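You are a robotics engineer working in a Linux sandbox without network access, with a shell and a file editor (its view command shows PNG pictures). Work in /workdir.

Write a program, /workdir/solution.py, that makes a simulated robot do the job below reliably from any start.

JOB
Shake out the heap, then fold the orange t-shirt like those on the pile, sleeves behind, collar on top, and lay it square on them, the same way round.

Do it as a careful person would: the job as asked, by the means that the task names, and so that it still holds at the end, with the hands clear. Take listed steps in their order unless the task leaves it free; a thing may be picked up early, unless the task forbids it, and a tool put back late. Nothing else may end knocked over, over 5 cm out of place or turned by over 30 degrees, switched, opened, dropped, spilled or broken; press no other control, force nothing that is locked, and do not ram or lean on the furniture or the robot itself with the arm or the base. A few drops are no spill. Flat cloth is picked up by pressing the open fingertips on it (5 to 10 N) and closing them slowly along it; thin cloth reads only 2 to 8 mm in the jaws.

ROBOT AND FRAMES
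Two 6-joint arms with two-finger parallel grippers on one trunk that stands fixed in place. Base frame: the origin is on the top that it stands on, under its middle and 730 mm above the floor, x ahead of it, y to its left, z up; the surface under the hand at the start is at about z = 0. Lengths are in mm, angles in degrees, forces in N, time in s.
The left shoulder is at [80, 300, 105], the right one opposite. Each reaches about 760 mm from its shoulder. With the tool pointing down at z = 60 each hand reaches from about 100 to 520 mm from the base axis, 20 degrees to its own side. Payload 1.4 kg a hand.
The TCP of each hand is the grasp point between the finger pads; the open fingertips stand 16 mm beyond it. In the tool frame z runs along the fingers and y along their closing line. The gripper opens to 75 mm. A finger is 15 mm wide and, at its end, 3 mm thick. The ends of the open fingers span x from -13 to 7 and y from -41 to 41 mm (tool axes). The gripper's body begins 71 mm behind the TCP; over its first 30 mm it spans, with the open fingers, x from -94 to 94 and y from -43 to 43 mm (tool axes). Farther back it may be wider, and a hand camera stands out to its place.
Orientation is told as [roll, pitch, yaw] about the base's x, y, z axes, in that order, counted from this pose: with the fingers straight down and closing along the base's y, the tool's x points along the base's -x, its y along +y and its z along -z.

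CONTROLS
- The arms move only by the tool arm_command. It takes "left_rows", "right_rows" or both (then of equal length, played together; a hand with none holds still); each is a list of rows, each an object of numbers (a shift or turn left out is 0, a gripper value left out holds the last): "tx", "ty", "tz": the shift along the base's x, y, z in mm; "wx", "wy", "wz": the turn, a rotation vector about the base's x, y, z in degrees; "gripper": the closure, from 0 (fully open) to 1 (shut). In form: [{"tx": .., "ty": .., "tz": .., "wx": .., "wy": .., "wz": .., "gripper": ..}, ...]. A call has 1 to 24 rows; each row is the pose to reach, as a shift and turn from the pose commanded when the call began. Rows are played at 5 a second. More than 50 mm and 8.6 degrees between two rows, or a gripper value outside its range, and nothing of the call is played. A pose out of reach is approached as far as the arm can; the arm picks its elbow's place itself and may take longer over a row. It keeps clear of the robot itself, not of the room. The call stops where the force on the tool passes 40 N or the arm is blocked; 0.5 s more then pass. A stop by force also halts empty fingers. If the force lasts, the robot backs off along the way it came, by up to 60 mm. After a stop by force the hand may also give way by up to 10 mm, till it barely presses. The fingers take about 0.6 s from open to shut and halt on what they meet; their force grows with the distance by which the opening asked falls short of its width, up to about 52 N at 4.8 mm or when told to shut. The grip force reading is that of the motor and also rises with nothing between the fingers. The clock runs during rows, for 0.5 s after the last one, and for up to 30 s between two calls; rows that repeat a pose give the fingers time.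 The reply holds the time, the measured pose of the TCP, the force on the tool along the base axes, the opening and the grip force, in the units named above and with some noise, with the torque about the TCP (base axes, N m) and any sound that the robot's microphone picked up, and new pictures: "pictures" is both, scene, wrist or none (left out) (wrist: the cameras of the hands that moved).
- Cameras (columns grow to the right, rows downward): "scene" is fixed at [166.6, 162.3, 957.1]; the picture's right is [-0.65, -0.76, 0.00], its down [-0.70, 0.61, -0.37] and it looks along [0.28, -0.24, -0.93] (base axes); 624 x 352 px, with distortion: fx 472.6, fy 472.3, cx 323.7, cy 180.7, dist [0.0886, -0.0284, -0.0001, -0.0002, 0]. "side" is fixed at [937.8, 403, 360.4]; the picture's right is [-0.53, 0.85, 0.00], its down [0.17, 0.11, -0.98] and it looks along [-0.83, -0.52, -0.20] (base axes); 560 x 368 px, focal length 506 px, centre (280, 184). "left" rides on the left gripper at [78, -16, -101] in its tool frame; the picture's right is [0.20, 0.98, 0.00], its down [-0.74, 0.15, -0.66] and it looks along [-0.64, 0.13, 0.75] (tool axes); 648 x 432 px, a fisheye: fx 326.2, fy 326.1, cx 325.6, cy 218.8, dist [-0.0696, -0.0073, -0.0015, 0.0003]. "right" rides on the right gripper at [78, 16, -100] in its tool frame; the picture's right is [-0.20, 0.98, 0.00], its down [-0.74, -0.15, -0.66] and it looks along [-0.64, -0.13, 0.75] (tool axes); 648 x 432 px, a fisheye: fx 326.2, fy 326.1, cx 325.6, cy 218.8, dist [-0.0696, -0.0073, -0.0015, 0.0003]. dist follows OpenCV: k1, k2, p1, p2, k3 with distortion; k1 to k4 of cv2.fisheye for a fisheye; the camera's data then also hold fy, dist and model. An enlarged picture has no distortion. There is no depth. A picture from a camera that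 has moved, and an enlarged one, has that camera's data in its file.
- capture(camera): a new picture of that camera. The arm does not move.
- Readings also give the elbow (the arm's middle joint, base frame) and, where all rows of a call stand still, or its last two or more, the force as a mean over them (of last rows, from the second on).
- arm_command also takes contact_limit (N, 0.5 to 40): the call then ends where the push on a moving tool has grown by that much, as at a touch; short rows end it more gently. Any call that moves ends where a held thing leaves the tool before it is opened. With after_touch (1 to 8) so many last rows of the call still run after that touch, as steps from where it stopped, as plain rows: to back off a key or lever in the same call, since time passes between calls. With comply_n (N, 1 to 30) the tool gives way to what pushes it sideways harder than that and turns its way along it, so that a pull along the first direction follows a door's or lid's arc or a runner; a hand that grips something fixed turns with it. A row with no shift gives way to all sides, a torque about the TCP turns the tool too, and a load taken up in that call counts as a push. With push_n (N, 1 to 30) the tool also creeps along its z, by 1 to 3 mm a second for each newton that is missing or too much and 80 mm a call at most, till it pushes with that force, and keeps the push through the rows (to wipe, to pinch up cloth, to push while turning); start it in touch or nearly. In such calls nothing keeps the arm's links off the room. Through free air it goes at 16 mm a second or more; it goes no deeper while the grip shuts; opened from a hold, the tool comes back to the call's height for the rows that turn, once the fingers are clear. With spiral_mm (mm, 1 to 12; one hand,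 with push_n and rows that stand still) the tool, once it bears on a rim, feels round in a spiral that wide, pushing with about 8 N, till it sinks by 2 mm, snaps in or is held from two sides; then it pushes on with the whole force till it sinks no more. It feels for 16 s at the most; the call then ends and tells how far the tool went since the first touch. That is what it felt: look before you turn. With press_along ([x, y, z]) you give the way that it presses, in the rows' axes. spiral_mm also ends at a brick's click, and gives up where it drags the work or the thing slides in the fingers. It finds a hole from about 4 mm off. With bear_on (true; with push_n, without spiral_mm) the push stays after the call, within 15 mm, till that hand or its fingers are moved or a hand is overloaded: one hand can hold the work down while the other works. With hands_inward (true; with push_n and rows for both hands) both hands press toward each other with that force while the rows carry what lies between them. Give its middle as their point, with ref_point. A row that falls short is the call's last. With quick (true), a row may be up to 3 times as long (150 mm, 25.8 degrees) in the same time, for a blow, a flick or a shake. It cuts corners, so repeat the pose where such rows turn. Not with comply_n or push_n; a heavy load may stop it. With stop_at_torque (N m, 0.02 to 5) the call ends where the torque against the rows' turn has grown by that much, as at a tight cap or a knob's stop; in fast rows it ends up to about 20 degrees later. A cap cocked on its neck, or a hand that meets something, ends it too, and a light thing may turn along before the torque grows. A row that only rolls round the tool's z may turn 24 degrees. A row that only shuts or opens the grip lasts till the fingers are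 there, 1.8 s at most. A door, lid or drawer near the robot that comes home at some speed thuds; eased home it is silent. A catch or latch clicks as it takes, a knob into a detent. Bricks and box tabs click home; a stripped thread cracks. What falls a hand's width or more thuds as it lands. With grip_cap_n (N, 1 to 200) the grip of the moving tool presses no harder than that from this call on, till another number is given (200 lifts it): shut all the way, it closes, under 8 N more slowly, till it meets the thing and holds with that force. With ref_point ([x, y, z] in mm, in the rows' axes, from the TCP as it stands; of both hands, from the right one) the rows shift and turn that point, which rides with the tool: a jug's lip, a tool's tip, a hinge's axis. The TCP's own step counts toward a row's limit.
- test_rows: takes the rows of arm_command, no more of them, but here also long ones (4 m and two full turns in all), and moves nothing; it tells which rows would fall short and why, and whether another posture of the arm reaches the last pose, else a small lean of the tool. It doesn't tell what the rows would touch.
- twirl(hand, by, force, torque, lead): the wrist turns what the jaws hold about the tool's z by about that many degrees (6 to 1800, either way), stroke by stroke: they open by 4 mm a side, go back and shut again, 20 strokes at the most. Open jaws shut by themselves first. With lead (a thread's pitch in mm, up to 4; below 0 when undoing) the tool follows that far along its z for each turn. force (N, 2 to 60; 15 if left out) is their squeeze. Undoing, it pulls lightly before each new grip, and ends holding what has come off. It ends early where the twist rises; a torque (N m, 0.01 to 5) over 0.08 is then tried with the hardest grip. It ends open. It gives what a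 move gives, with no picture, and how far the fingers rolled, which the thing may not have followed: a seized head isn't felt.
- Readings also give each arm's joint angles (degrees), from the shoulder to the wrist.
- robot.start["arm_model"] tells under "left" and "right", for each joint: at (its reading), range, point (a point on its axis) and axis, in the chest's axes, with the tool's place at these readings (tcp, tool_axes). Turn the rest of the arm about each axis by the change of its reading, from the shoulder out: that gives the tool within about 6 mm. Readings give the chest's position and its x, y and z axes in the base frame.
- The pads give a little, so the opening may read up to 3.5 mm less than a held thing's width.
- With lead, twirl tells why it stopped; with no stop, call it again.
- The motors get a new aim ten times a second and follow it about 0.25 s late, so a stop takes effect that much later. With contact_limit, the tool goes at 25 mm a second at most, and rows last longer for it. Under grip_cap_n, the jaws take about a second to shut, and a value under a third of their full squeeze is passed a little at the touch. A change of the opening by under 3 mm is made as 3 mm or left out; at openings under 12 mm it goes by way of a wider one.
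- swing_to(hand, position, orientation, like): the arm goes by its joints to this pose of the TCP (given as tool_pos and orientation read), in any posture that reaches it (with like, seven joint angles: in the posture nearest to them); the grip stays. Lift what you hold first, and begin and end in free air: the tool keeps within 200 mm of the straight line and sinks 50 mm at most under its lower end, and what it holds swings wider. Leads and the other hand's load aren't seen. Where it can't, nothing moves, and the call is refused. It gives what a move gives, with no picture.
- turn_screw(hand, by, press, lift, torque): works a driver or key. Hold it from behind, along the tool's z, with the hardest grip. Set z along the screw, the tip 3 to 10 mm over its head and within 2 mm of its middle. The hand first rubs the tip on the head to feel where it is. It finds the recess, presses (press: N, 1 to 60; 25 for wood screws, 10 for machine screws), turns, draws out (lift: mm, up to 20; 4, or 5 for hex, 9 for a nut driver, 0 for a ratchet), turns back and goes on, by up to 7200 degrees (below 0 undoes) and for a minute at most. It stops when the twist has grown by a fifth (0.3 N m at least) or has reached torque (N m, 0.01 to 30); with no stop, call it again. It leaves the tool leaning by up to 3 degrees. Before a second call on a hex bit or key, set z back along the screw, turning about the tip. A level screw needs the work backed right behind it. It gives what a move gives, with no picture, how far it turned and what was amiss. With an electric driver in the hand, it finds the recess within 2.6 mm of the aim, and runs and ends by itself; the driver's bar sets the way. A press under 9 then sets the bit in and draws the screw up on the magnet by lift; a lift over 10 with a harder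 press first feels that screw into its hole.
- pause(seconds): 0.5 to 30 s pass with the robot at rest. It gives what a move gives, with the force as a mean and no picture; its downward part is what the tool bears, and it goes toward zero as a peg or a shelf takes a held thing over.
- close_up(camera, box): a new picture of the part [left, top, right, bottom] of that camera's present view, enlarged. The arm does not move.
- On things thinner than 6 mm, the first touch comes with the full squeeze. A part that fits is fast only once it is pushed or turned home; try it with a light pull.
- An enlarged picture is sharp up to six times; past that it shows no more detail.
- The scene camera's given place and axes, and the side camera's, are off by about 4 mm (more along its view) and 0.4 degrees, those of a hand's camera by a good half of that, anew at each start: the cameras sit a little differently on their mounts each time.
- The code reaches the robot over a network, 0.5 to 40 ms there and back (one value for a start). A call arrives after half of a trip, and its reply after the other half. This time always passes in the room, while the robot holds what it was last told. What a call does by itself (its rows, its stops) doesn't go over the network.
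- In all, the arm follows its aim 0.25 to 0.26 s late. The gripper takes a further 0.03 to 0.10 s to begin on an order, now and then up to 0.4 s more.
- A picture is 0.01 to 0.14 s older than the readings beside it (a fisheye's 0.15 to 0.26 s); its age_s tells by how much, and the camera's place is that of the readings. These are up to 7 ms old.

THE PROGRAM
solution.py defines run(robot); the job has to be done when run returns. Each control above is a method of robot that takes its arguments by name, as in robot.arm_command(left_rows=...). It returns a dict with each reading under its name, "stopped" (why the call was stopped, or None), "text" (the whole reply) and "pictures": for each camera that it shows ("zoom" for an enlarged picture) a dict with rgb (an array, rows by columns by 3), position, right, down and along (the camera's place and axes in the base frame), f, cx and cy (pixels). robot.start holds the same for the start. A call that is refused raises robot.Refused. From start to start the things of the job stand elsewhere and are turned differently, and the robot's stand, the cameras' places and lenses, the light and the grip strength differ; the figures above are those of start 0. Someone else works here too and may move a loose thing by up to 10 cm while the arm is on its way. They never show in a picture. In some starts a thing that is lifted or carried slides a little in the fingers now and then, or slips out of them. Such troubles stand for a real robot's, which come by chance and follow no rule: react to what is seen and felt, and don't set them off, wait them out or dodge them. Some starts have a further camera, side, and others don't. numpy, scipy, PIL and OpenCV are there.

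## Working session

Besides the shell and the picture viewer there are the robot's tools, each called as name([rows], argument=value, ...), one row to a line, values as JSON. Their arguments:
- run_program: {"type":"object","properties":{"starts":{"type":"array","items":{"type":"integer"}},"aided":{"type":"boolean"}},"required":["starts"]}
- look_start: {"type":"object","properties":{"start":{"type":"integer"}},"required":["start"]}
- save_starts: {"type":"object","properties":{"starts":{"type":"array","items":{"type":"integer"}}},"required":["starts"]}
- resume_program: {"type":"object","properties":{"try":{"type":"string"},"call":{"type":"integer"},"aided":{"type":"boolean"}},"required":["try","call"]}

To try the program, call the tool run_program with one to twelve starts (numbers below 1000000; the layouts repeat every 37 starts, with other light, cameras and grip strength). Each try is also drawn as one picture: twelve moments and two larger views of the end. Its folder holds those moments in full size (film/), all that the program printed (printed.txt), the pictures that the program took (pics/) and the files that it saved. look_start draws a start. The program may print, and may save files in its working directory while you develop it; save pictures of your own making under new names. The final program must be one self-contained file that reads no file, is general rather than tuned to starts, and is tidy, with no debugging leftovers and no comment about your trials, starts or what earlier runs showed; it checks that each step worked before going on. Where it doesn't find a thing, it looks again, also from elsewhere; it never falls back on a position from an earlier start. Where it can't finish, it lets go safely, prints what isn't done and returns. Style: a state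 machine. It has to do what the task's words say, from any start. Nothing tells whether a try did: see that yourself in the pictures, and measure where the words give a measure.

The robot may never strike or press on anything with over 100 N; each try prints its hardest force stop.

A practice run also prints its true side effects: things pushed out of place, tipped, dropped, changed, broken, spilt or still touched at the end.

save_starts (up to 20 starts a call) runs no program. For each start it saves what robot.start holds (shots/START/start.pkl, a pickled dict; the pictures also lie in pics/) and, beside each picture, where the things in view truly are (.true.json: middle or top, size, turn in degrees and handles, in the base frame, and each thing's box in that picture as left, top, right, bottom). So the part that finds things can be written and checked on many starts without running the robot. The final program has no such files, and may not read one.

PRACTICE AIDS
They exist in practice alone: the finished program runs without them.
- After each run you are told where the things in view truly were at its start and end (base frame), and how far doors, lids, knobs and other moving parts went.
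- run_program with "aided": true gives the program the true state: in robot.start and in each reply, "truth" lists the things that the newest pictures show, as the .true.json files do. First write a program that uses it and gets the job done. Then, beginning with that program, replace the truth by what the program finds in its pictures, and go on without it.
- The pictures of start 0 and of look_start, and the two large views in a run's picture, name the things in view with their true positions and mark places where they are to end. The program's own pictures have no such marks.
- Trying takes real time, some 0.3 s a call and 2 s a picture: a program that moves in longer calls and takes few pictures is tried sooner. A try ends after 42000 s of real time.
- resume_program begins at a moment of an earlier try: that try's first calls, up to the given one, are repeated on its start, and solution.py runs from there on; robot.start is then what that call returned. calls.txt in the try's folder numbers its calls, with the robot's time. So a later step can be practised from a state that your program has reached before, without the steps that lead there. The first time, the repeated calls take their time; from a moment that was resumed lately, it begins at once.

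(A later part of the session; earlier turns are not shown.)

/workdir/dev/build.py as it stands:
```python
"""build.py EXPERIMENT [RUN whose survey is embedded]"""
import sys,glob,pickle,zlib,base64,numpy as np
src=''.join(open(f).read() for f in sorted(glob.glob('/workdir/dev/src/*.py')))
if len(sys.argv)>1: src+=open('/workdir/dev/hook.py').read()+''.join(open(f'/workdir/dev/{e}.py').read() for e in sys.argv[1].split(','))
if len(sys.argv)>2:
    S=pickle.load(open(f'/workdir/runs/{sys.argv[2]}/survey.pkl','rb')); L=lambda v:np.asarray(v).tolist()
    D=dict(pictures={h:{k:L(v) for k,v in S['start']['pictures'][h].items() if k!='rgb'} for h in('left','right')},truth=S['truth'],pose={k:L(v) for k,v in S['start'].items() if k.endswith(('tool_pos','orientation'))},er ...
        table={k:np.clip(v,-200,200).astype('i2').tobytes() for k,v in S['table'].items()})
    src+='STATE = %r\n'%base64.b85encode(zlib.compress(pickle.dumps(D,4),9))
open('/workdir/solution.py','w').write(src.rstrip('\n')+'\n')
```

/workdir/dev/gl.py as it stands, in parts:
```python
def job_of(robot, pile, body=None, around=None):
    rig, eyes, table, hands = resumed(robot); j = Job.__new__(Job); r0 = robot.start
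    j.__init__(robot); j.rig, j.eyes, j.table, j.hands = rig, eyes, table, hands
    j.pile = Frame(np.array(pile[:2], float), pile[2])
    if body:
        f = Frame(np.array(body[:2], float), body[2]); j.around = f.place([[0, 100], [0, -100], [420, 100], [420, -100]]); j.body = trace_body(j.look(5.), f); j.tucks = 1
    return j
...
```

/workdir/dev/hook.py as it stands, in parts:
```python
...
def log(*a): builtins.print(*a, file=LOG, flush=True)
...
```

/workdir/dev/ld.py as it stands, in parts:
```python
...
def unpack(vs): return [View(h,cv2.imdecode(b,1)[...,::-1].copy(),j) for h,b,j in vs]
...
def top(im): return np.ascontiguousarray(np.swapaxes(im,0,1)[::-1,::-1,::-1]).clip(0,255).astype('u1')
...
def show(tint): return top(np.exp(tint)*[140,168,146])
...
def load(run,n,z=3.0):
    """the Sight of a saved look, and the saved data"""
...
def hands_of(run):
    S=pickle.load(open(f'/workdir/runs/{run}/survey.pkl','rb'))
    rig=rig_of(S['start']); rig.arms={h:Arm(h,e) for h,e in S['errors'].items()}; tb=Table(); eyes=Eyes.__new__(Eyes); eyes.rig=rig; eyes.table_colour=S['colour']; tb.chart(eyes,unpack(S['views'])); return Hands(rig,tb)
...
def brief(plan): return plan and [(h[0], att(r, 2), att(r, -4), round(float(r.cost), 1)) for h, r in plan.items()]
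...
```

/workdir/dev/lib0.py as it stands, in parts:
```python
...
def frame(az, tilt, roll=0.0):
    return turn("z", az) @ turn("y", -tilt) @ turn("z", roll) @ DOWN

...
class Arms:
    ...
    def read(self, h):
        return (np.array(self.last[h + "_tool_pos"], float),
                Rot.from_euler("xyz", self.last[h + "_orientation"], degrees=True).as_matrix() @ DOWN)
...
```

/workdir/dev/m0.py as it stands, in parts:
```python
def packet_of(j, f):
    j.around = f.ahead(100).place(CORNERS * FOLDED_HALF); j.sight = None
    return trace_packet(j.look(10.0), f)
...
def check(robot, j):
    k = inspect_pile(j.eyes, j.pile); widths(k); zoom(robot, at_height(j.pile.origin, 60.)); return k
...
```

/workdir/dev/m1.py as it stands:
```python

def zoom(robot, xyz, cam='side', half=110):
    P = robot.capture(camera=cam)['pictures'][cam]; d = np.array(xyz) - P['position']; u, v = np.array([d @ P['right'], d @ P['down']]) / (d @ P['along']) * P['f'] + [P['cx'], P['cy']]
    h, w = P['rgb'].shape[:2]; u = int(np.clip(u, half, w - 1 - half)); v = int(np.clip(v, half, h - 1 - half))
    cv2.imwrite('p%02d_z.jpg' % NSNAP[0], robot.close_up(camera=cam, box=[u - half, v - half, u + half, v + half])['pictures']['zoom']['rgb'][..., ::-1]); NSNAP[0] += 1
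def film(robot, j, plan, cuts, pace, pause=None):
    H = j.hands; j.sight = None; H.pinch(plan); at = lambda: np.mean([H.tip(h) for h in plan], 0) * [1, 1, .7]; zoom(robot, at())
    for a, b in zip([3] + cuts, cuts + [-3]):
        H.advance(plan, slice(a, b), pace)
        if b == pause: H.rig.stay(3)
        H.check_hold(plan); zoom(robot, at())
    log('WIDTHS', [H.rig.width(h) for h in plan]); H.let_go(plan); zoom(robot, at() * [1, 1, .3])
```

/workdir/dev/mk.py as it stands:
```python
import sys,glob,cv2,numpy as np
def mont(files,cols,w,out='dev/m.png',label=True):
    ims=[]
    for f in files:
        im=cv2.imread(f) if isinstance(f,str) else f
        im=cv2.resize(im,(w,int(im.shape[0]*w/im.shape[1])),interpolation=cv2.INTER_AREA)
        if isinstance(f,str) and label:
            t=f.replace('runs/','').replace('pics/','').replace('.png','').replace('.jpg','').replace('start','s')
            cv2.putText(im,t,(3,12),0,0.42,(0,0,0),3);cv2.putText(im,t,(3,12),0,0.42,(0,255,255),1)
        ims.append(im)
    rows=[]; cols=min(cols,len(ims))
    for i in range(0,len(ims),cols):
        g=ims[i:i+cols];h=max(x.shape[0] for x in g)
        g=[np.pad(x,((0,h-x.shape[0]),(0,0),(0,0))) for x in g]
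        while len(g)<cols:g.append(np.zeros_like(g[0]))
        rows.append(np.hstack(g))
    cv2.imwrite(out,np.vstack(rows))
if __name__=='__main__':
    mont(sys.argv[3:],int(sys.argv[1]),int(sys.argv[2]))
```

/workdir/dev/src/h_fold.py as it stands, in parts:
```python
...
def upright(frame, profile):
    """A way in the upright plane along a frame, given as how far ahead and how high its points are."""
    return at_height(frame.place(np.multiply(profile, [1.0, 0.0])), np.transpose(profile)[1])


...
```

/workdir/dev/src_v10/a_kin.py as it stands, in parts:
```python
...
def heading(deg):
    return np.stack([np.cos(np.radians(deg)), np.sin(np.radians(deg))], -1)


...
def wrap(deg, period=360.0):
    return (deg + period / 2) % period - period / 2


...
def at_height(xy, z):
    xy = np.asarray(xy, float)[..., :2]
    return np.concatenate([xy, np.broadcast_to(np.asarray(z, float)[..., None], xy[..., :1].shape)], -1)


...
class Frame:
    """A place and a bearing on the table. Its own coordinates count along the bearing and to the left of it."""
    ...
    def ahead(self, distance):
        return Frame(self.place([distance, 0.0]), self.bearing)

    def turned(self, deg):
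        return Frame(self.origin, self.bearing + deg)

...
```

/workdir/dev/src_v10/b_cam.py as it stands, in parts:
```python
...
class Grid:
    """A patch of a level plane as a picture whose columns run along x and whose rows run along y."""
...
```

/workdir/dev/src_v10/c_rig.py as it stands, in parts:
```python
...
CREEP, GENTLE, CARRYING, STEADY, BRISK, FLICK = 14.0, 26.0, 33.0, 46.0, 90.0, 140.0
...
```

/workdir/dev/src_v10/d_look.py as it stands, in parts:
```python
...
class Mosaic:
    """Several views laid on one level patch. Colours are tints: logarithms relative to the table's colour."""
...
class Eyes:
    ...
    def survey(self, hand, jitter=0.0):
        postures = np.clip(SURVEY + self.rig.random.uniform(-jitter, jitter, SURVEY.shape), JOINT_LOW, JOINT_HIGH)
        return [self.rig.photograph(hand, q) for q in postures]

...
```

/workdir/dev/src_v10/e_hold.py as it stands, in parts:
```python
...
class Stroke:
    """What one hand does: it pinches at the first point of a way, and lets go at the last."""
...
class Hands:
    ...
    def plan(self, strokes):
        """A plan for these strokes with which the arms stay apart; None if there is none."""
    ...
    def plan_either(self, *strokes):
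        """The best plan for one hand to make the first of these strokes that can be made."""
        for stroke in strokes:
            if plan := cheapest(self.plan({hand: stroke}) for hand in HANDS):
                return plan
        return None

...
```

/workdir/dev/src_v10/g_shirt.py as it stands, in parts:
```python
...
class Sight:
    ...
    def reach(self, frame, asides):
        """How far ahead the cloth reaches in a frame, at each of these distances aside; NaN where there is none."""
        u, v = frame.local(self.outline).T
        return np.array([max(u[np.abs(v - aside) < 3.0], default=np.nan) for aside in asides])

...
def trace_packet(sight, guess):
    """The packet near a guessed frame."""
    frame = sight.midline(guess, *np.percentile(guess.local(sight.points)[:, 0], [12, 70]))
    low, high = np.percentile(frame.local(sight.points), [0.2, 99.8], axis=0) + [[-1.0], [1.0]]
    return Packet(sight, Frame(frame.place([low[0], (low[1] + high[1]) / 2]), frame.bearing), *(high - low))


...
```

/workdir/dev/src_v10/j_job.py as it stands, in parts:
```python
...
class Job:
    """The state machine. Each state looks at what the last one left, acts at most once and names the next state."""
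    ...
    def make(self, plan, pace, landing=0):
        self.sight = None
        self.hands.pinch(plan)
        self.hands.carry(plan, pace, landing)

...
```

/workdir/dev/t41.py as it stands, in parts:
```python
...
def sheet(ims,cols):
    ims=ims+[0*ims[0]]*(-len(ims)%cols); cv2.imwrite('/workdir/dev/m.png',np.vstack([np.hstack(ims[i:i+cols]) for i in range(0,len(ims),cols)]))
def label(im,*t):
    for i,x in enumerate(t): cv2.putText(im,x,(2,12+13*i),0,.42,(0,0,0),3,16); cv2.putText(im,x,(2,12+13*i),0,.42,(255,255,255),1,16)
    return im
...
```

View /workdir/dev/m.png

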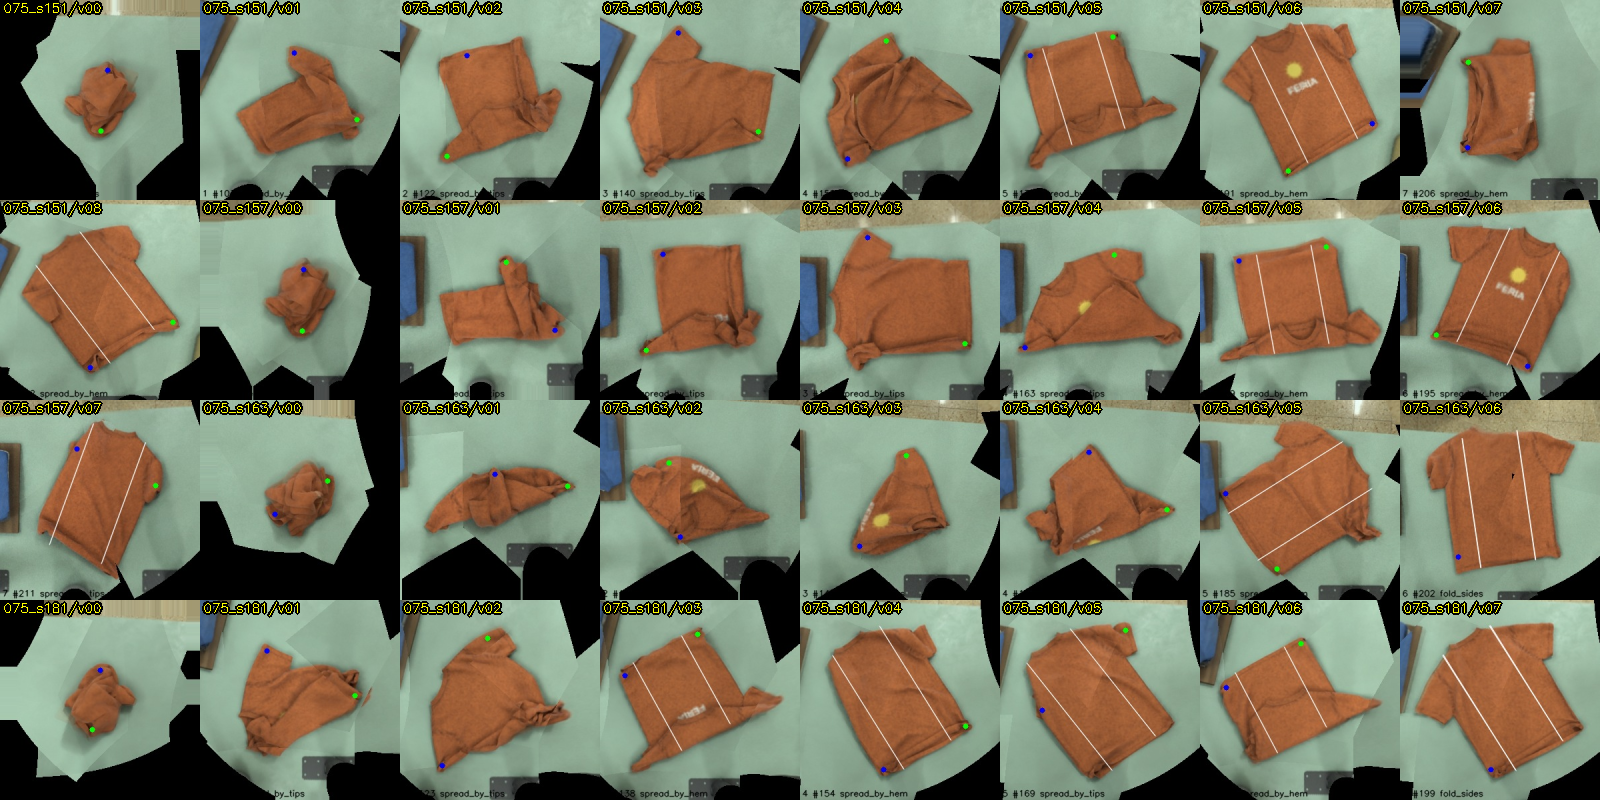

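```bash
cd /workdir; for s in 78 80 91 99 104 106; do echo "$s layout $((s%37))"; grep -E "^PILE|^PACKET|STATE" runs/066_start$s/log.txt | cut -c1-100; ls runs/066_start$s | tr '\n' ' '; echo; done; cat dev/src/d_look.py
```

```text
78 layout 4
PILE [-116, 262] 92.3 ('truth at', [-3, 2], -0.3)
STATE survey -> SHAKE_OUT call 78 t 81 real 85 cpu 4.4
STATE shake_out -> SURVEY call 261 t 469 real 2765 cpu 0.3
PILE [-117, 261] 92.6 ('truth at', [-2, 1], -0.6)
STATE survey -> SHAKE_OUT call 340 t 552 real 2855 cpu 3.7
STATE shake_out -> SURVEY call 340 t 552 real 2855 cpu 0.0
PILE [-119, 261] 92.5 ('truth at', [-2, -1], -0.5)
STATE survey -> SHAKE_OUT call 418 t 636 real 2946 cpu 3.8
STATE shake_out -> SURVEY call 418 t 636 real 2946 cpu 0.0
PILE [-117, 261] 91.5 ('truth at', [-2, 1], 0.5)
STATE survey -> SHAKE_OUT call 496 t 720 real 3023 cpu 3.8
STATE shake_out -> FOLD_SIDES call 512 t 757 real 3179 cpu 1.5
STATE fold_sides -> FOLD_IN_HALF call 556 t 846 real 3434 cpu 0.3
STATE fold_in_half -> STACK call 561 t 863 real 3535 cpu 0.9
PACKET [327, 204] 162.9 [239, 196, 239] fill 0.92
PILE [-118, 262] 92.3 ('truth at', [-3, 0], -0.3)
STATE stack -> SQUARE_UP call 583 t 910 real 3972 cpu 3.2
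calls.txt film film.png log.txt look00.pkl look01.pkl look02.pkl look03.pkl look04.pkl look05.pkl look06.pkl look07.pkl look08.pkl look09.pkl look10.pkl look11.pkl look12.pkl look13.pkl look14.pkl look15.pkl look16.pkl look17.pkl look18.pkl p00_scene.jpg p00_side.jpg pics printed.txt solution.py survey.pkl v00.jpg v01.jpg v02.jpg v03.jpg v04.jpg v05.jpg v06.jpg v07.jpg v08.jpg v09.jpg v10.jpg v11.jpg v12.jpg v13.jpg v14.jpg v15.jpg v16.jpg v17.jpg v18.jpg 
80 layout 6
PILE [119, -529] 172.6 ('truth at', [-7, 3], -0.6)
STATE survey -> SHAKE_OUT call 78 t 82 real 84 cpu 4.4
STATE shake_out -> FOLD_SIDES call 167 t 268 real 1367 cpu 1.3
STATE fold_sides -> FOLD_IN_HALF call 216 t 359 real 1731 cpu 0.3
STATE fold_in_half -> STACK call 222 t 379 real 1891 cpu 0.6
PACKET [345, -223] 205.6 [199, 200, 226] fill 0.85
PILE [121, -528] 172.3 ('truth at', [-4, 5], -0.3)
STATE stack -> SQUARE_UP call 244 t 428 real 2240 cpu 3.4
calls.txt film film.png log.txt look00.pkl look01.pkl look02.pkl look03.pkl look04.pkl look05.pkl look06.pkl look07.pkl look08.pkl look09.pkl look10.pkl look11.pkl p00_scene.jpg p00_side.jpg pics printed.txt solution.py survey.pkl v00.jpg v01.jpg v02.jpg v03.jpg v04.jpg v05.jpg v06.jpg v07.jpg v08.jpg v09.jpg v10.jpg v11.jpg 
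91 layout 17
PILE [196, -553] 179.4 ('truth at', [-4, 2], -0.4)
STATE survey -> SHAKE_OUT call 79 t 87 real 91 cpu 4.5
STATE shake_out -> FOLD_SIDES call 162 t 254 real 1161 cpu 1.7
STATE fold_sides -> FOLD_IN_HALF call 206 t 340 real 1485 cpu 0.2
STATE fold_in_half -> STACK call 211 t 357 real 1698 cpu 0.6
PACKET [373, -164] 205.2 [180, 190, 219] fill 0.92
PILE [196, -553] 178.5 ('truth at', [-4, 2], 0.5)
STATE stack -> SQUARE_UP call 234 t 407 real 2095 cpu 3.4
calls.txt film film.png log.txt look00.pkl look01.pkl look02.pkl look03.pkl look04.pkl look05.pkl look06.pkl look07.pkl look08.pkl look09.pkl look10.pkl p00_scene.jpg p00_side.jpg pics printed.txt solution.py survey.pkl v00.jpg v01.jpg v02.jpg v03.jpg v04.jpg v05.jpg v06.jpg v07.jpg v08.jpg v09.jpg v10.jpg 
99 layout 25
PILE [-154, 182] 147.7 ('truth at', [-6, -2], -0.7)
STATE survey -> SHAKE_OUT call 79 t 85 real 94 cpu 4.6
STATE shake_out -> FOLD_SIDES call 138 t 202 real 994 cpu 2.1
STATE fold_sides -> FOLD_IN_HALF call 183 t 288 real 1380 cpu 0.3
STATE fold_in_half -> STACK call 188 t 303 real 1524 cpu 0.8
PACKET [347, 157] 144.0 [203, 192, 216] fill 0.92
PILE [-155, 181] 148.0 ('truth at', [-6, -3], -1.0)
STATE stack -> SQUARE_UP call 212 t 355 real 2028 cpu 4.1
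calls.txt film film.png log.txt look00.pkl look01.pkl look02.pkl look03.pkl look04.pkl look05.pkl look06.pkl look07.pkl look08.pkl look09.pkl p00_scene.jpg p00_side.jpg pics printed.txt solution.py survey.pkl v00.jpg v01.jpg v02.jpg v03.jpg v04.jpg v05.jpg v06.jpg v07.jpg v08.jpg v09.jpg 
104 layout 30
PILE [-173, 158] 139.0 ('truth at', [-2, -4], -1.0)
STATE survey -> SHAKE_OUT call 78 t 84 real 90 cpu 4.5
STATE shake_out -> FOLD_SIDES call 156 t 248 real 1295 cpu 1.5
STATE fold_sides -> FOLD_IN_HALF call 203 t 338 real 1704 cpu 0.3
STATE fold_in_half -> STACK call 208 t 353 real 1827 cpu 0.9
PACKET [320, 124] 139.2 [229, 194, 229] fill 0.92
PILE [-173, 158] 139.4 ('truth at', [-2, -4], -1.4)
STATE stack -> SQUARE_UP call 230 t 405 real 2327 cpu 9.5
calls.txt film film.png log.txt look00.pkl look01.pkl look02.pkl look03.pkl look04.pkl look05.pkl look06.pkl look07.pkl look08.pkl look09.pkl look10.pkl p00_scene.jpg p00_side.jpg pics printed.txt solution.py survey.pkl v00.jpg v01.jpg v02.jpg v03.jpg v04.jpg v05.jpg v06.jpg v07.jpg v08.jpg v09.jpg v10.jpg 
106 layout 32
PILE [-64, 476] 57.9 ('truth at', [2, 0], -0.9)
STATE survey -> SHAKE_OUT call 80 t 89 real 89 cpu 4.4
STATE shake_out -> FOLD_SIDES call 161 t 254 real 1252 cpu 1.4
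STATE fold_sides -> FOLD_IN_HALF call 210 t 352 real 1716 cpu 0.3
STATE fold_in_half -> STACK call 215 t 368 real 1860 cpu 0.6
PACKET [281, 81] 206.8 [195, 194, 234] fill 0.88
PILE [-66, 476] 57.9 ('truth at', [3, -2], -0.9)
STATE stack -> SQUARE_UP call 235 t 410 real 2269 cpu 2.9
calls.txt film film.png log.txt look00.pkl look01.pkl look02.pkl look03.pkl look04.pkl look05.pkl look06.pkl look07.pkl look08.pkl look09.pkl look10.pkl p00_scene.jpg p00_side.jpg pics printed.txt solution.py survey.pkl v00.jpg v01.jpg v02.jpg v03.jpg v04.jpg v05.jpg v06.jpg v07.jpg v08.jpg v09.jpg v10.jpg 
# ---------------------------------------------------------------- looking

# Postures from which a hand's camera sees the marks and, between them, everything within the arm's reach.
SURVEY = np.array([
    [8, 23, 35, 67, 77, -109], [38, -10, 111, 76, 145, -95], [38, -36, 130, 76, 143, -77],
    [1, -29, 126, 70, 138, -91], [-67, -19, 118, 71, 130, -63], [-106, -26, 107, 77, 132, -107],
    [-111, -41, 99, 76, 100, 109], [-47, -30, 97, 80, 21, 108], [-25, -41, 131, 71, 23, 80],
    [-4, -17, 94, 63, 81, 106], [26, 13, 105, -2, 24, 107], [44, 4, 102, -14, 24, 104],
    [58, 13, 76, 80, 84, 93], [42, -4, 107, 78, 34, 73], [39, -17, 110, 78, 57, 28],
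    [46, 23, 53, 77, 76, -49], [51, 16, 71, 60, 60, -62]], float)


def redness(tint):
    return tint[..., 0] - tint[..., 1]


def blueness(tint):
    return tint[..., 2] - tint[..., 1]


def is_table(tint):
    return (np.abs(redness(tint)) < 0.11) & (np.abs(blueness(tint)) < 0.13) & (tint[..., 1] > -0.9)


def is_orange(tint):
    return (redness(tint) > 0.46) & (blueness(tint) < -0.1)


def is_blue(tint):
    return blueness(tint) - redness(tint) > 0.3


def disc(radius):
    return cv2.getStructuringElement(cv2.MORPH_ELLIPSE, (2 * radius + 1,) * 2)


def opened(mask, radius):
    return cv2.morphologyEx(mask.astype(np.uint8), cv2.MORPH_OPEN, disc(radius)) > 0


def closed(mask, radius):
    return cv2.morphologyEx(mask.astype(np.uint8), cv2.MORPH_CLOSE, disc(radius)) > 0


def depth_in(mask, step):
    """Distance from a mask's border, positive inside."""
    inner, outer = (cv2.distanceTransform(m.astype(np.uint8), cv2.DIST_L2, 5) for m in (mask, ~mask))
    return np.where(mask, inner - 0.5, 0.5 - outer) * step


class Mosaic:
    """Several views laid on one level patch. Colours are tints: logarithms relative to the table's colour."""

    def __init__(self, eyes, views, grid, z):
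        self.grid = grid
        pictures, self.details = map(np.array, zip(*(grid.picture(eyes.rig, view, z) for view in views)))
        self.tints = np.log(pictures + 4.0) - np.array([eyes.table_colour[v.hand] for v in views])[:, None, None]
        self.seen = self.details.max(0) > 0.1
        weights = self.details ** 6 + 1e-20
        self.tint = (self.tints * weights[..., None]).sum(0) / weights.sum(0)[..., None]

    def share(self, test):
        return (test(self.tints) * self.details ** 2).sum(0) / ((self.details ** 2).sum(0) + 1e-9) * self.seen

    def mask(self, test):
        """Where all good views agree on the colour; this leaves out what a raised thing only hides."""
        return (test(self.tints) | (self.details < 0.55 * self.details.max(0))).all(0) & self.seen


class Eyes:
    """Chooses where to look from, and takes the views."""

    def __init__(self, rig):
        self.rig, self.table_colour = rig, {}
        self.postures = rig.random.uniform([-130, -45, 35, -50, 18, -110], [160, 70, 150, 83, 162, 110], (45000, 6))
        arm = rig.arms["left"]
        balls, (origins, axes) = arm.balls(self.postures), rig.cameras["left"].place(arm, self.postures)
        high = ((balls[:, FROM_ELBOW, 2] - BALL_RADII[FROM_ELBOW]).min(1) > 175) & (origins[:, 2] > 330) & (axes[:, 2, 2] < -0.3)
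        beside_mast = (np.hypot(np.maximum(balls[..., 0], 0.0), balls[..., 1]) - BALL_RADII).min(1)
        clear = (own_gap(balls) > 50) & (beside_mast > 100) & (outreach(self.postures) > 55)
        self.postures = self.postures[high & clear & (balls[..., 1].min(1) > -100)]

    def survey(self, hand, jitter=0.0):
        postures = np.clip(SURVEY + self.rig.random.uniform(-jitter, jitter, SURVEY.shape), JOINT_LOW, JOINT_HIGH)
        return [self.rig.photograph(hand, q) for q in postures]

    def learn_colours(self, views):
        grid = Grid([[0.0, -180.0], [260.0, 180.0]], 0.0, 6.0)
        for hand in HANDS:
            pictures = [grid.picture(self.rig, view, 0.0) for view in views if view.hand == hand]
            colours = np.log(np.concatenate([rgb[detail > 0] for rgb, detail in pictures]) + 4.0)
            self.table_colour[hand] = np.median(colours - colours[:, 1:2], 0) + np.median(colours[:, 1])

    def prospects(self, points):
        """For each hand and posture and each point: the size of a pixel there, and the slope of the line of sight."""
        sizes, slopes = [], []
        for hand in HANDS:
            origins, _, margins = sighting(self.rig, hand, {hand: self.postures, OTHER[hand]: PARK}, points)
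            away = points - origins[:, None]
            size = norm(away) ** 2 / -away[..., 2] / self.rig.cameras[hand].focal[0]
            sizes.append(np.where(margins > 8, size, 30.0))
            slopes.append(away[..., :2] / -away[..., 2:])
        return np.concatenate(sizes), np.concatenate(slopes)

    def photograph(self, prospect):
        hand, posture = divmod(int(prospect), len(self.postures))
        return self.rig.photograph(HANDS[hand], self.postures[posture])

    def look(self, points, count, z=0.0):
        """Views that show edges of any direction at these points sharply, and not from behind."""
        sizes, slopes = self.prospects(at_height(points, z))
        behind = np.maximum(slopes @ heading(np.arange(0.0, 360.0, 90.0)).T, 0.0)
        blurs, chosen = (2.0 * sizes[..., None] + 8.0 * behind).reshape(len(sizes), -1), [0] * count
        for i in list(range(count)) * 2:
            others = blurs[chosen[:i] + chosen[i + 1:]].min(0, initial=60.0)
            chosen[i] = np.minimum(blurs, others).sum(1).argmin()
        return [self.photograph(prospect) for prospect in sorted(set(chosen))]

    def look_down(self, edge, outward, z):
        """A view from straight over an edge, in which what stands out shows alike at every height."""
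        sizes, slopes = self.prospects(at_height(np.vstack([edge + shift * outward for shift in (-50.0, 50.0)]), z))
        return self.photograph((sizes.mean(1) + 8.0 * np.abs(slopes.mean(1) @ outward + 0.05)).argmin())


# ---------------------------------------------------------------- the table

PILE_TOP = 50.0


class Table:
    """Where the table is free for the shirt, and how high a hand has to stay elsewhere."""

    def __init__(self):
        self.grid = Grid([[-620.0, -980.0], [900.0, 980.0]], 0.0, 6.0)
        self.bare = np.zeros(self.grid.shape, bool)
        self.heights, self.awkward_lanes = None, []
        self.inland = self.clearance = self.room = None     # distances from the edge, from things, and from anything

    def chart(self, eyes, views):
        mosaic = Mosaic(eyes, views, self.grid, 0.0)
        bare = mosaic.share(lambda tint: is_table(tint) | is_orange(tint)) > 0.3
        if self.inland is None:
            border = self.grid.outline(opened(mosaic.share(is_table) > 0.5, 3))
            if border is None:
                raise Setback("the table is not in sight")
            self.inland = depth_in(self.grid.fill(cv2.convexHull(border.astype(np.float32))[:, 0]), self.grid.step)
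            self.bare = bare
        self.bare = np.where(mosaic.details.max(0) > 0.42, bare, self.bare) & (self.inland > 0)
        plates = (np.abs(np.abs(self.grid.points - [60.0, 0.0]) - [0.0, 300.0]) < [40.0, 104.0]).all(-1)
        free = opened(closed(self.bare | plates, 2), 2)
        self.room = depth_in(free & ~plates, self.grid.step)
        self.clearance = depth_in((free | (self.inland < 20)) & ~plates, self.grid.step)
        by_pile = depth_in(opened(mosaic.share(is_blue) > 0.6, 3), self.grid.step) > -75.0
        heights = np.select([self.inland < -80, free | (self.inland < 10), by_pile], [150.0, 0.0, PILE_TOP - 4.0], 66.0)
        self.heights = cv2.dilate(heights, disc(5))
        return mosaic

    def has_changed(self, sight):
        """Whether something stands beside the shirt where the table was bare."""
        strange = sight.mosaic.mask(lambda tint: (np.abs(redness(tint) - blueness(tint)) > 0.3) & ~is_orange(tint))
        was_bare = self.grid.sample(self.room, sight.grid.points) > 25.0
        return opened(strange & was_bare & (sight.depth < -20.0), 6).any()
```

```bash
cd /workdir; cat dev/ld.py; cat > dev/t44.py <<'E'
exec(open('/workdir/dev/t41.py').read().split("if __name__=='__main__':\n  ims")[0])
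ims=[]
for run in sys.argv[1:]:
    S=pickle.load(open(f'/workdir/runs/{run}/survey.pkl','rb')); s,D=load(run,0,3.); e=D['eyes']
    m=Mosaic(e,unpack(S['views']),Grid([[-420,-780],[700,780]],0,3.),0.)
    ims.append(label(show(m.tint*1)*top(m.seen[...,None]*np.ones(3)),run))
sheet(ims,3)
E
grep -n "def top\|def show" dev/*.py | head; python3 dev/t44.py 066_start78 066_start80 066_start91 066_start99 066_start104 066_start106
```

```text
import glob,pickle,sys,time,json
sys.path.insert(0,'/workdir/dev')
exec(compile(''.join(open(f).read() for f in sorted(glob.glob('/workdir/dev/src/*.py'))),'src','exec'))
from fake import Fake
from mk import mont
np.set_printoptions(precision=1,suppress=True,linewidth=200)
def R0(x): return np.round(np.asarray(x, float)).astype(int).tolist()
def unpack(vs): return [View(h,cv2.imdecode(b,1)[...,::-1].copy(),j) for h,b,j in vs]
def rig_of(start):
    f=Fake(globals()); f.start=start; return Rig(f)
def top(im): return np.ascontiguousarray(np.swapaxes(im,0,1)[::-1,::-1,::-1]).clip(0,255).astype('u1')
def rect(t): return np.array(t['centre'][:2])+np.array([[1,1],[1,-1],[-1,-1],[-1,1]])*t['size'][:2]/2@turn(2,t['yaw'])[:2,:2].T
def truth0(s):
    T={}
    for f in glob.glob(f'/workdir/shots/{s%37}/pics/*.true.json'):
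        for t in json.load(open(f))['things']: T[t['name']]=t
    return T
def show(tint): return top(np.exp(tint)*[140,168,146])
_S={}
def load(run,n,z=3.0):
    """the Sight of a saved look, and the saved data"""
    import os
    D=pickle.load(open(f'/workdir/runs/{run}/look{n:02d}.pkl','rb'))
    if run not in _S:
        f=f'/workdir/runs/{run}/survey.pkl'
        S=pickle.load(open(f if os.path.exists(f) else glob.glob('/workdir/runs/*_start'+run.split('start')[1].split('_')[0]+'/survey.pkl')[-1],'rb')); _S[run]=rig_of(S['start'])
    rig=_S[run]; rig.arms={h:Arm(h,e) for h,e in D['errors'].items()}
    eyes=Eyes.__new__(Eyes); eyes.rig=rig; eyes.table_colour=D['colour']; D['eyes']=eyes
    m=Mosaic(eyes,unpack(D['views']),Grid(D['outline'],150.,2.),z); return Sight(m,m.mask(is_orange)),D
def hands_of(run):
    S=pickle.load(open(f'/workdir/runs/{run}/survey.pkl','rb'))
    rig=rig_of(S['start']); rig.arms={h:Arm(h,e) for h,e in S['errors'].items()}; tb=Table(); eyes=Eyes.__new__(Eyes); eyes.rig=rig; eyes.table_colour=S['colour']; tb.chart(eyes,unpack(S['views'])); return Hands(rig,tb)
def att(r, i):
    k = np.nanargmin(np.abs(r.choices[i] - r.postures[i]).sum(1)); return (int(wrap(TWIST[k] - 90, 180)), int(LEAN[k]), int(ROLL[k]))
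def brief(plan): return plan and [(h[0], att(r, 2), att(r, -4), round(float(r.cost), 1)) for h, r in plan.items()]
def fake_sight(poly):
    class M: pass
    m=M(); m.grid=Grid(poly,150.,2.); m.seen=np.ones(m.grid.shape,bool); return Sight(m,m.grid.fill(poly))
def fake_body(f,half=150.):
    H=np.array([[0,150],[245,150],[225,195],[320,235],[375,150],[415,55],[402,0]],float); H[:,1]=np.minimum(H[:,1],half) if half<150 else H[:,1]
    return Body(fake_sight(f.place(np.vstack([H,H[::-1]*[1,-1]]))),f,402.,1.)
def fake_packet(f):
    g=Frame(f.place([208,0]),f.bearing); return Packet(fake_sight(g.place([[0,92],[0,-92],[204,-90],[204,90]])),g,204.,184.)
dev/hook.py:25:def top(im): return np.ascontiguousarray(np.swapaxes(im, 0, 1)[::-1, ::-1, ::-1]).clip(0, 255).astype('u1')
dev/ld.py:11:def top(im): return np.ascontiguousarray(np.swapaxes(im,0,1)[::-1,::-1,::-1]).clip(0,255).astype('u1')
dev/ld.py:18:def show(tint): return top(np.exp(tint)*[140,168,146])
```

```bash
cd /workdir; python3 -c "
import cv2; print(cv2.imread('dev/m.png').shape)"
```

```text
(748, 1563, 3)
```

View /workdir/dev/m.png

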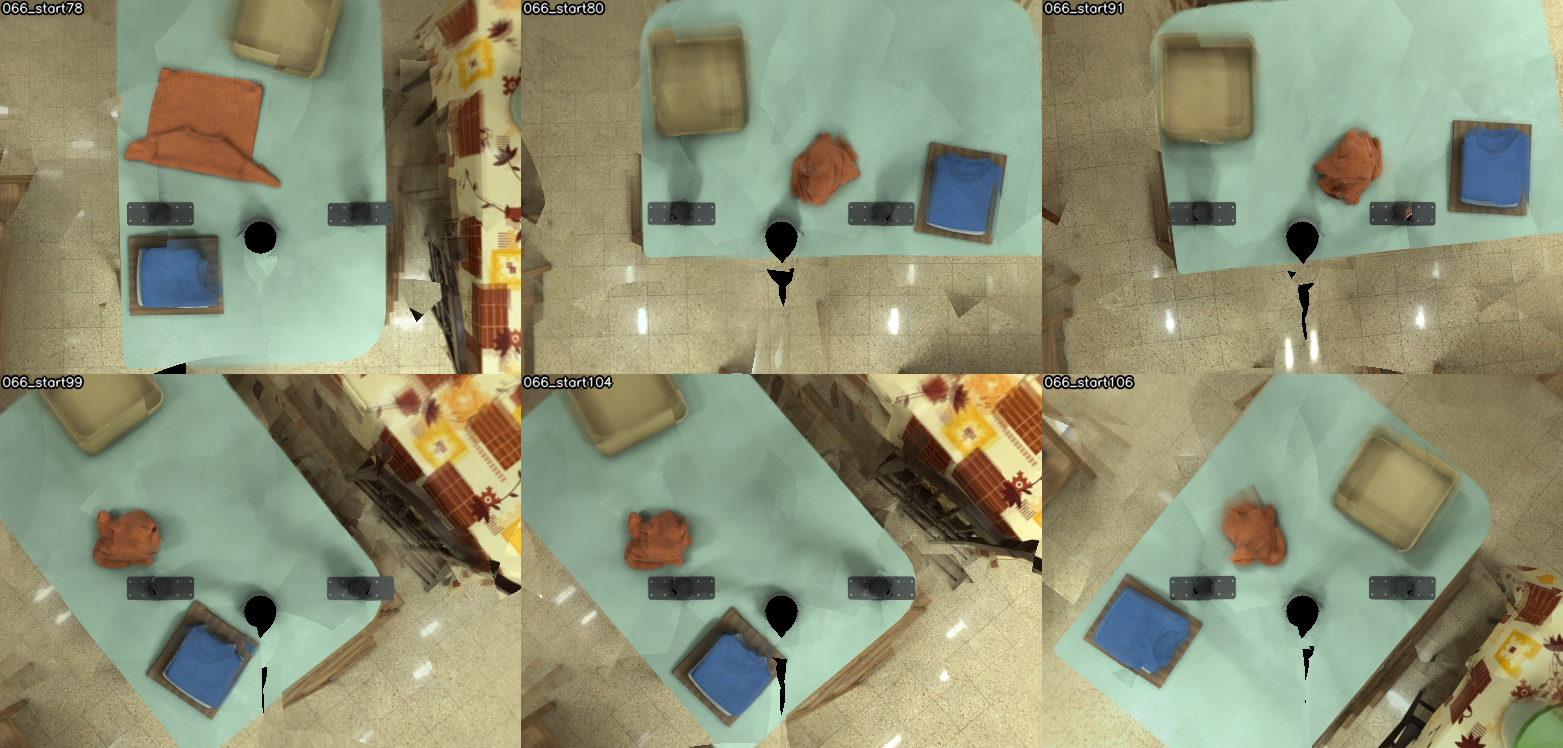

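```bash
cd /workdir; for d in runs/05[5-9]* runs/06[0-5]* runs/06[7-9]* runs/07[0-3]*; do echo "== $d: $(grep -E '^PINCH' $d/log.txt | cut -c1-70 | tr '\n' ';') $(grep -E '^OVERH|^PACKET' $d/log.txt | tail -1 | cut -c1-100)"; done
```

```text
== runs/055_start13: PINCH [('l', (15, 10, 0), (15, -30, -15), 17.4), ('r', (0, -10, 0), (0; OVERHANG far,left,near,right [3, 14, -25, 13] b [3, 7, 14, 3] skew 5 fill 0.81 collar -26 3.9 flaw 1
== runs/056_start13: PINCH [('l', (0, 10, 0), (0, -20, -15), 17.3), ('r', (0, -20, 0), (0, ; OVERHANG far,left,near,right [-2, 10, 17, 6] b [2, 7, 6, 1] skew 0 fill 0.87 collar -9 4.0 flaw 0.68
== runs/057_start13: PINCH [('r', (0, -20, 0), (0, -20, 45), 30.7)]; OVERHANG far,left,near,right [-28, 52, -16, 10] b [9, 6, 10, 3] skew -1 fill 0.80 collar -12 5.6 fla
== runs/058_start13: PINCH [('r', (0, 10, 0), (0, 0, 0), 4.4)]; PACKET [466, -92] 202.6 [222, 171] fill 0.68
== runs/059_start13: PINCH [('r', (0, 0, 0), (0, 0, 0), 0.0)]; PACKET [464, -89] 199.7 [215, 189] fill 0.77
== runs/060_start13: PINCH [('r', (0, 0, 0), (0, 0, 0), 0.0)]; PACKET [478, -77] 204.9 [212, 198] fill 0.84
== runs/061_start13: PINCH [('r', (0, 0, 0), (0, 0, 0), 0.0)]; PACKET [407, -86] 226.5 [228, 190] fill 0.82
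== runs/062_start13: PINCH [('r', (0, 0, 0), (0, 0, 0), 0.0)]; PACKET [442, -97] 198.0 [188, 191] fill 0.69
== runs/063_start13: PINCH [('r', (0, 0, 0), (0, 0, 0), 0.0)]; PACKET [435, -102] 198.0 [170, 189] fill 0.81
== runs/064_start13: PINCH [('l', (0, 20, 0), (0, -20, -15), 24.1), ('r', (0, -20, 0), (0, ; OVERHANG far,left,near,right [-4, 15, -7, 2] b [3, 4, 12, 3] skew 3 fill 0.82 collar -19 5.3 flaw 0.
== runs/065_start13: PINCH [('l', (0, 10, 0), (0, -20, 0), 10.4), ('r', (0, -20, 0), (0, -2; OVERHANG far,left,near,right [6, 17, 5, 8] b [5, 13, 7, 2] skew 3 fill 0.80 collar -5 3.9 flaw 1.02 
== runs/067_start13:  PACKET [362, -236] 564.8 [210, 196, 254] fill 0.89
== runs/068_start13: PINCH [('r', (15, 10, 0), (15, 10, 0), 1.7), ('l', (0, -30, 0), (0, -1; PACKET [413, -166] 216.4 [212, 201, 236] fill 0.83
== runs/069_start13: PINCH [('r', (15, 10, 0), (15, 10, 0), 1.7), ('l', (0, -30, 0), (0, -2; PACKET [396, -178] 216.0 [204, 197, 236] fill 0.88
== runs/070_start13: PINCH [('r', (-15, 10, 0), (-15, 10, 0), 3.2), ('l', (0, -30, 0), (0, ; PACKET [415, -174] 214.5 [219, 191, 219] fill 0.88
== runs/071_start13: PINCH [('l', (0, -30, 0), (0, -10, -30), 7.0), ('r', (-15, 10, 0), (-1; PACKET [412, -188] 214.5 [221, 195, 229] fill 0.87
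== runs/072_start13:  PACKET [380, -201] 213.4 [196, 195] short 9 fill 0.92
== runs/073_start13: PINCH [('l', (0, 0, 0), (0, -20, 0), 3.9), ('r', (0, -20, 0), (0, -20,; OVERHANG far,left,near,right [-29, 15, 7, -1] b [1, 10, 6, 1] skew 3 fill 0.85 collar -13 4.4 flaw 1
```

```bash
cd /workdir; for n in 058 059 060 061 062 063; do echo "== $n"; awk '/^def main/{c++} {l[NR]=$0; if($0 ~ /^def main/) last=NR} END{for(i=last;i<=NR;i++) print l[i]}' runs/${n}_start13/solution.py | grep -v "^STATE\|time_s\|^def main" | cut -c1-260; done; python3 dev/mk.py 7 230 $(for n in 057 058 059 060 061; do ls runs/${n}_start13/p*.jpg | tail -6; ls runs/${n}_start13/v*.jpg | tail -1; done)
```

```text
== 058
    j = job_of(robot, (474, 202, -23)); p = packet_of(j, Frame(np.array([345., -209.]), 213.2)); g = Frame(np.array([380., -120.]), 20.)
    film(robot, j, plan_mid(j.hands, p, g, 'right', 115., smooths=True), [5, 7, 11, 13], CARRYING); packet_of(j, g.ahead(110).turned(180.)); zoom(robot, at_height(g.origin, 0.))
== 059
    j = job_of(robot, (474, 202, -23)); p = packet_of(j, Frame(np.array([345., -209.]), 213.2)); g = Frame(np.array([380., -120.]), 20.)
    film(robot, j, plan_mid(j.hands, p, g, 'right', 95., across=0., smooths=True), [5, 7, 11, 13], CARRYING); packet_of(j, g.ahead(110).turned(180.)); zoom(robot, at_height(g.origin, 0.))
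== 060
    j = job_of(robot, (474, 202, -23)); p = packet_of(j, Frame(np.array([345., -209.]), 213.2)); g = Frame(np.array([380., -120.]), 20.)
    film(robot, j, plan_mid(j.hands, p, g, 'right', **V), [11, 13], CARRYING); packet_of(j, g.ahead(110).turned(180.))
V = dict(hang=68., opening=60., tilt=35., back=90., high=160., smooths=True)
== 061
    j = job_of(robot, (474, 202, -23)); p = packet_of(j, Frame(np.array([345., -209.]), 213.2)); g = Frame(np.array([380., -120.]), 20.)
    film(robot, j, plan_mid(j.hands, p, g, 'right', **V), [11, 13], CARRYING); packet_of(j, g.ahead(110).turned(180.))
V = dict(hang=68., opening=60., tilt=35., back=90., high=160., smooths=True)
V = dict(hang=100., opening=52., tilt=40., back=60., high=130., smooths=True)
== 062
    j = job_of(robot, (474, 202, -23)); p = packet_of(j, Frame(np.array([345., -209.]), 213.2)); g = Frame(np.array([380., -120.]), 20.)
    film(robot, j, plan_mid(j.hands, p, g, 'right', **V), [11, 13], CARRYING); packet_of(j, g.ahead(110).turned(180.))
V = dict(hang=68., opening=60., tilt=35., back=90., high=160., smooths=True)
V = dict(hang=100., opening=52., tilt=40., back=60., high=130., smooths=True)
V = dict(hang=100., opening=75., tilt=40., back=60., high=135., smooths=True)
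== 063
    j = job_of(robot, (474, 202, -23)); p = packet_of(j, Frame(np.array([345., -209.]), 213.2)); g = Frame(np.array([380., -120.]), 20.)
    film(robot, j, plan_mid(j.hands, p, g, 'right', **V), [11, 13], CARRYING); packet_of(j, g.ahead(110).turned(180.))
V = dict(hang=68., opening=60., tilt=35., back=90., high=160., smooths=True)
V = dict(hang=100., opening=52., tilt=40., back=60., high=130., smooths=True)
V = dict(hang=100., opening=75., tilt=40., back=60., high=135., smooths=True)
V = dict(hang=128., opening=75., tilt=15., back=0., high=120., smooths=True)
```

View /workdir/dev/m.png

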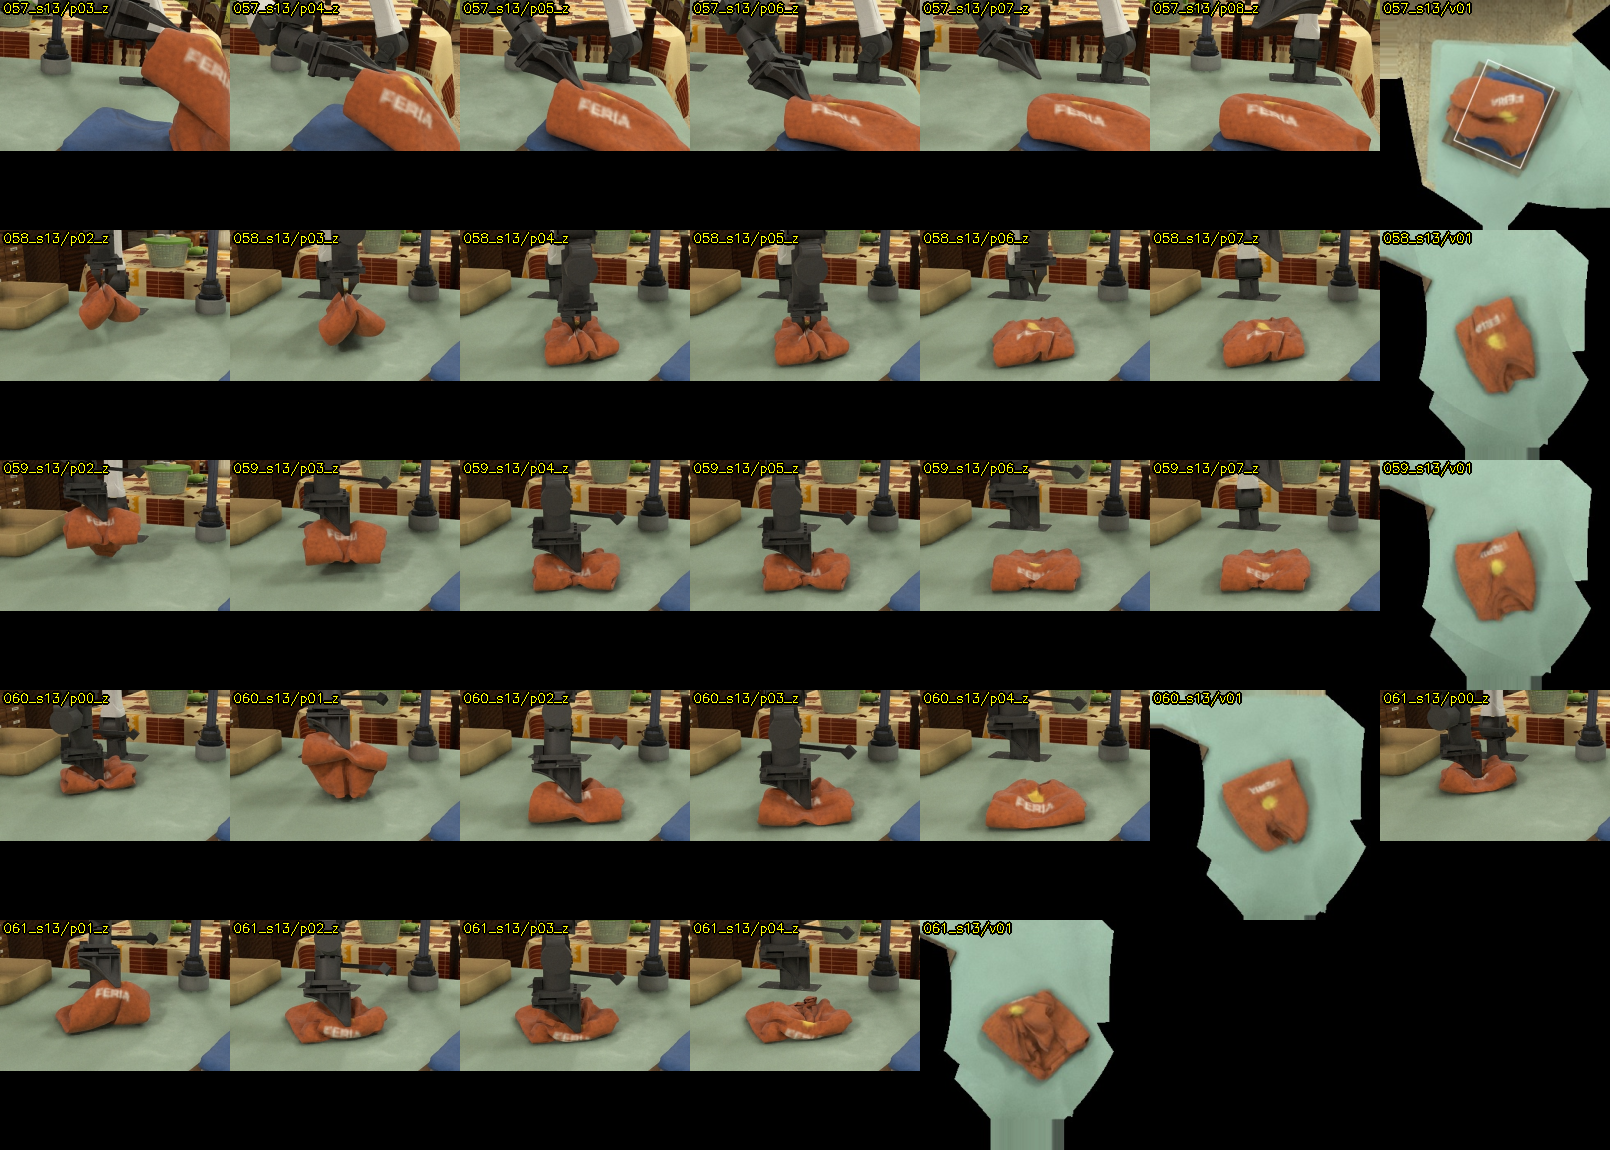

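```bash
cd /workdir/dev; cat > m4.py <<'E'

def plan_ferry2(hands, hand, packet, pile, hold=24., opening=60., high=290., wipe=30., lead=1.0, tilt=0.):
    hang = packet.length - hold
    raised = upright(packet.frame.ahead(hold), [[0, 3], [5, 50], [30, 120], [80, 190], [130, high]])
    laid = upright(pile.ahead(packet.length / 2 + 6.0 - hold), [[-lead * hang + 10, high], [-lead * hang + 20, 50 + .85 * hang], [-.5 * hang, 50 + .62 * hang], [-.15 * hang, 50 + .3 * hang], [0, 62]])
    way = np.vstack([raised, np.linspace(raised[-1], laid[0], 5)[1:-1], laid])
    turning = wrap(pile.bearing + 180.0 - packet.frame.bearing)
    across = packet.frame.bearing + 180.0 + np.interp(np.arange(len(way)), [4, 8], [0.0, turning])
    return hands.plan({hand: Stroke(way, across, 5.0, np.interp(np.arange(len(way)), [0, 3, 9, 12], [-6, tilt, tilt, -6.]), strictness=10.0, opening=opening, press=9.0, wipe=at_height(wipe * heading(pile.bearing), 0.))})
def plan_side(hands, k, side, u, goal=92.):
    f = k.pile.ahead(u).turned(90. * side); edge = k.sight.reach(f, [0.])[0]; lack = goal - edge; log('SIDE', side, u, 'lack %.0f' % lack)
    if lack < 6: return None
    way = upright(f.ahead(edge - 24.), [[0, 53], [.3 * lack, 72], [.8 * lack, 76], [lack, 62]])
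    return hands.plan_either(Stroke(way, f.bearing, 5., -6., strictness=10., opening=60., press=8., wipe=at_height(30. * heading(f.bearing), 0.)))
E
cat > m2.py <<'E'
def main(robot):
    if robot.start['time_s'] < 1: return Job(robot).run()
    j = job_of(robot, (432, 170, 18.4)); p = packet_of(j, Frame(np.array([432., -216.]), 204.5))
    film(robot, j, plan_ferry2(j.hands, 'left', p, j.pile), [-7, -5, -4], CARRYING, -7); k = check(robot, j)
    for side in (1, -1):
        if plan := plan_side(j.hands, k, side, -40.): j.make(plan, CREEP); k = check(robot, j)
E
cat > t45.py <<'E'
exec(open('/workdir/dev/ld.py').read()); log=print
exec(open('/workdir/dev/m4.py').read())
H=hands_of('075_start148'); s,D=load('075_start148',10,10.); p=trace_packet(s,Frame(np.array([432., -216.]), 204.5)); pile=Frame(np.array([432.,170.]),18.4)
if __name__=='__main__': print(brief(plan_ferry2(H,'left',p,pile)))
E
python3 t45.py; sed -i 's/def zoom(robot, xyz, cam=.side., half=110):/def zoom(robot, xyz, cam="side", half=110):/; s/v = int(np.clip(v, half, h - 1 - half))/v = int(np.clip(v, 2 * half \/\/ 3, h - 1 - 2 * half \/\/ 3))/; s/box=\[u - half, v - half, u + half, v + half\]/box=[u - half, v - 2 * half \/\/ 3, u + half, v + 2 * half \/\/ 3]/' m1.py; cd ..; python3 dev/build.py m0,trace,gl,x1,m1,m4,m2 075_start148; python3 -c "import solution"
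```

```text
[('l', (0, -40, 0), (0, -20, 15), 11.7)]
```

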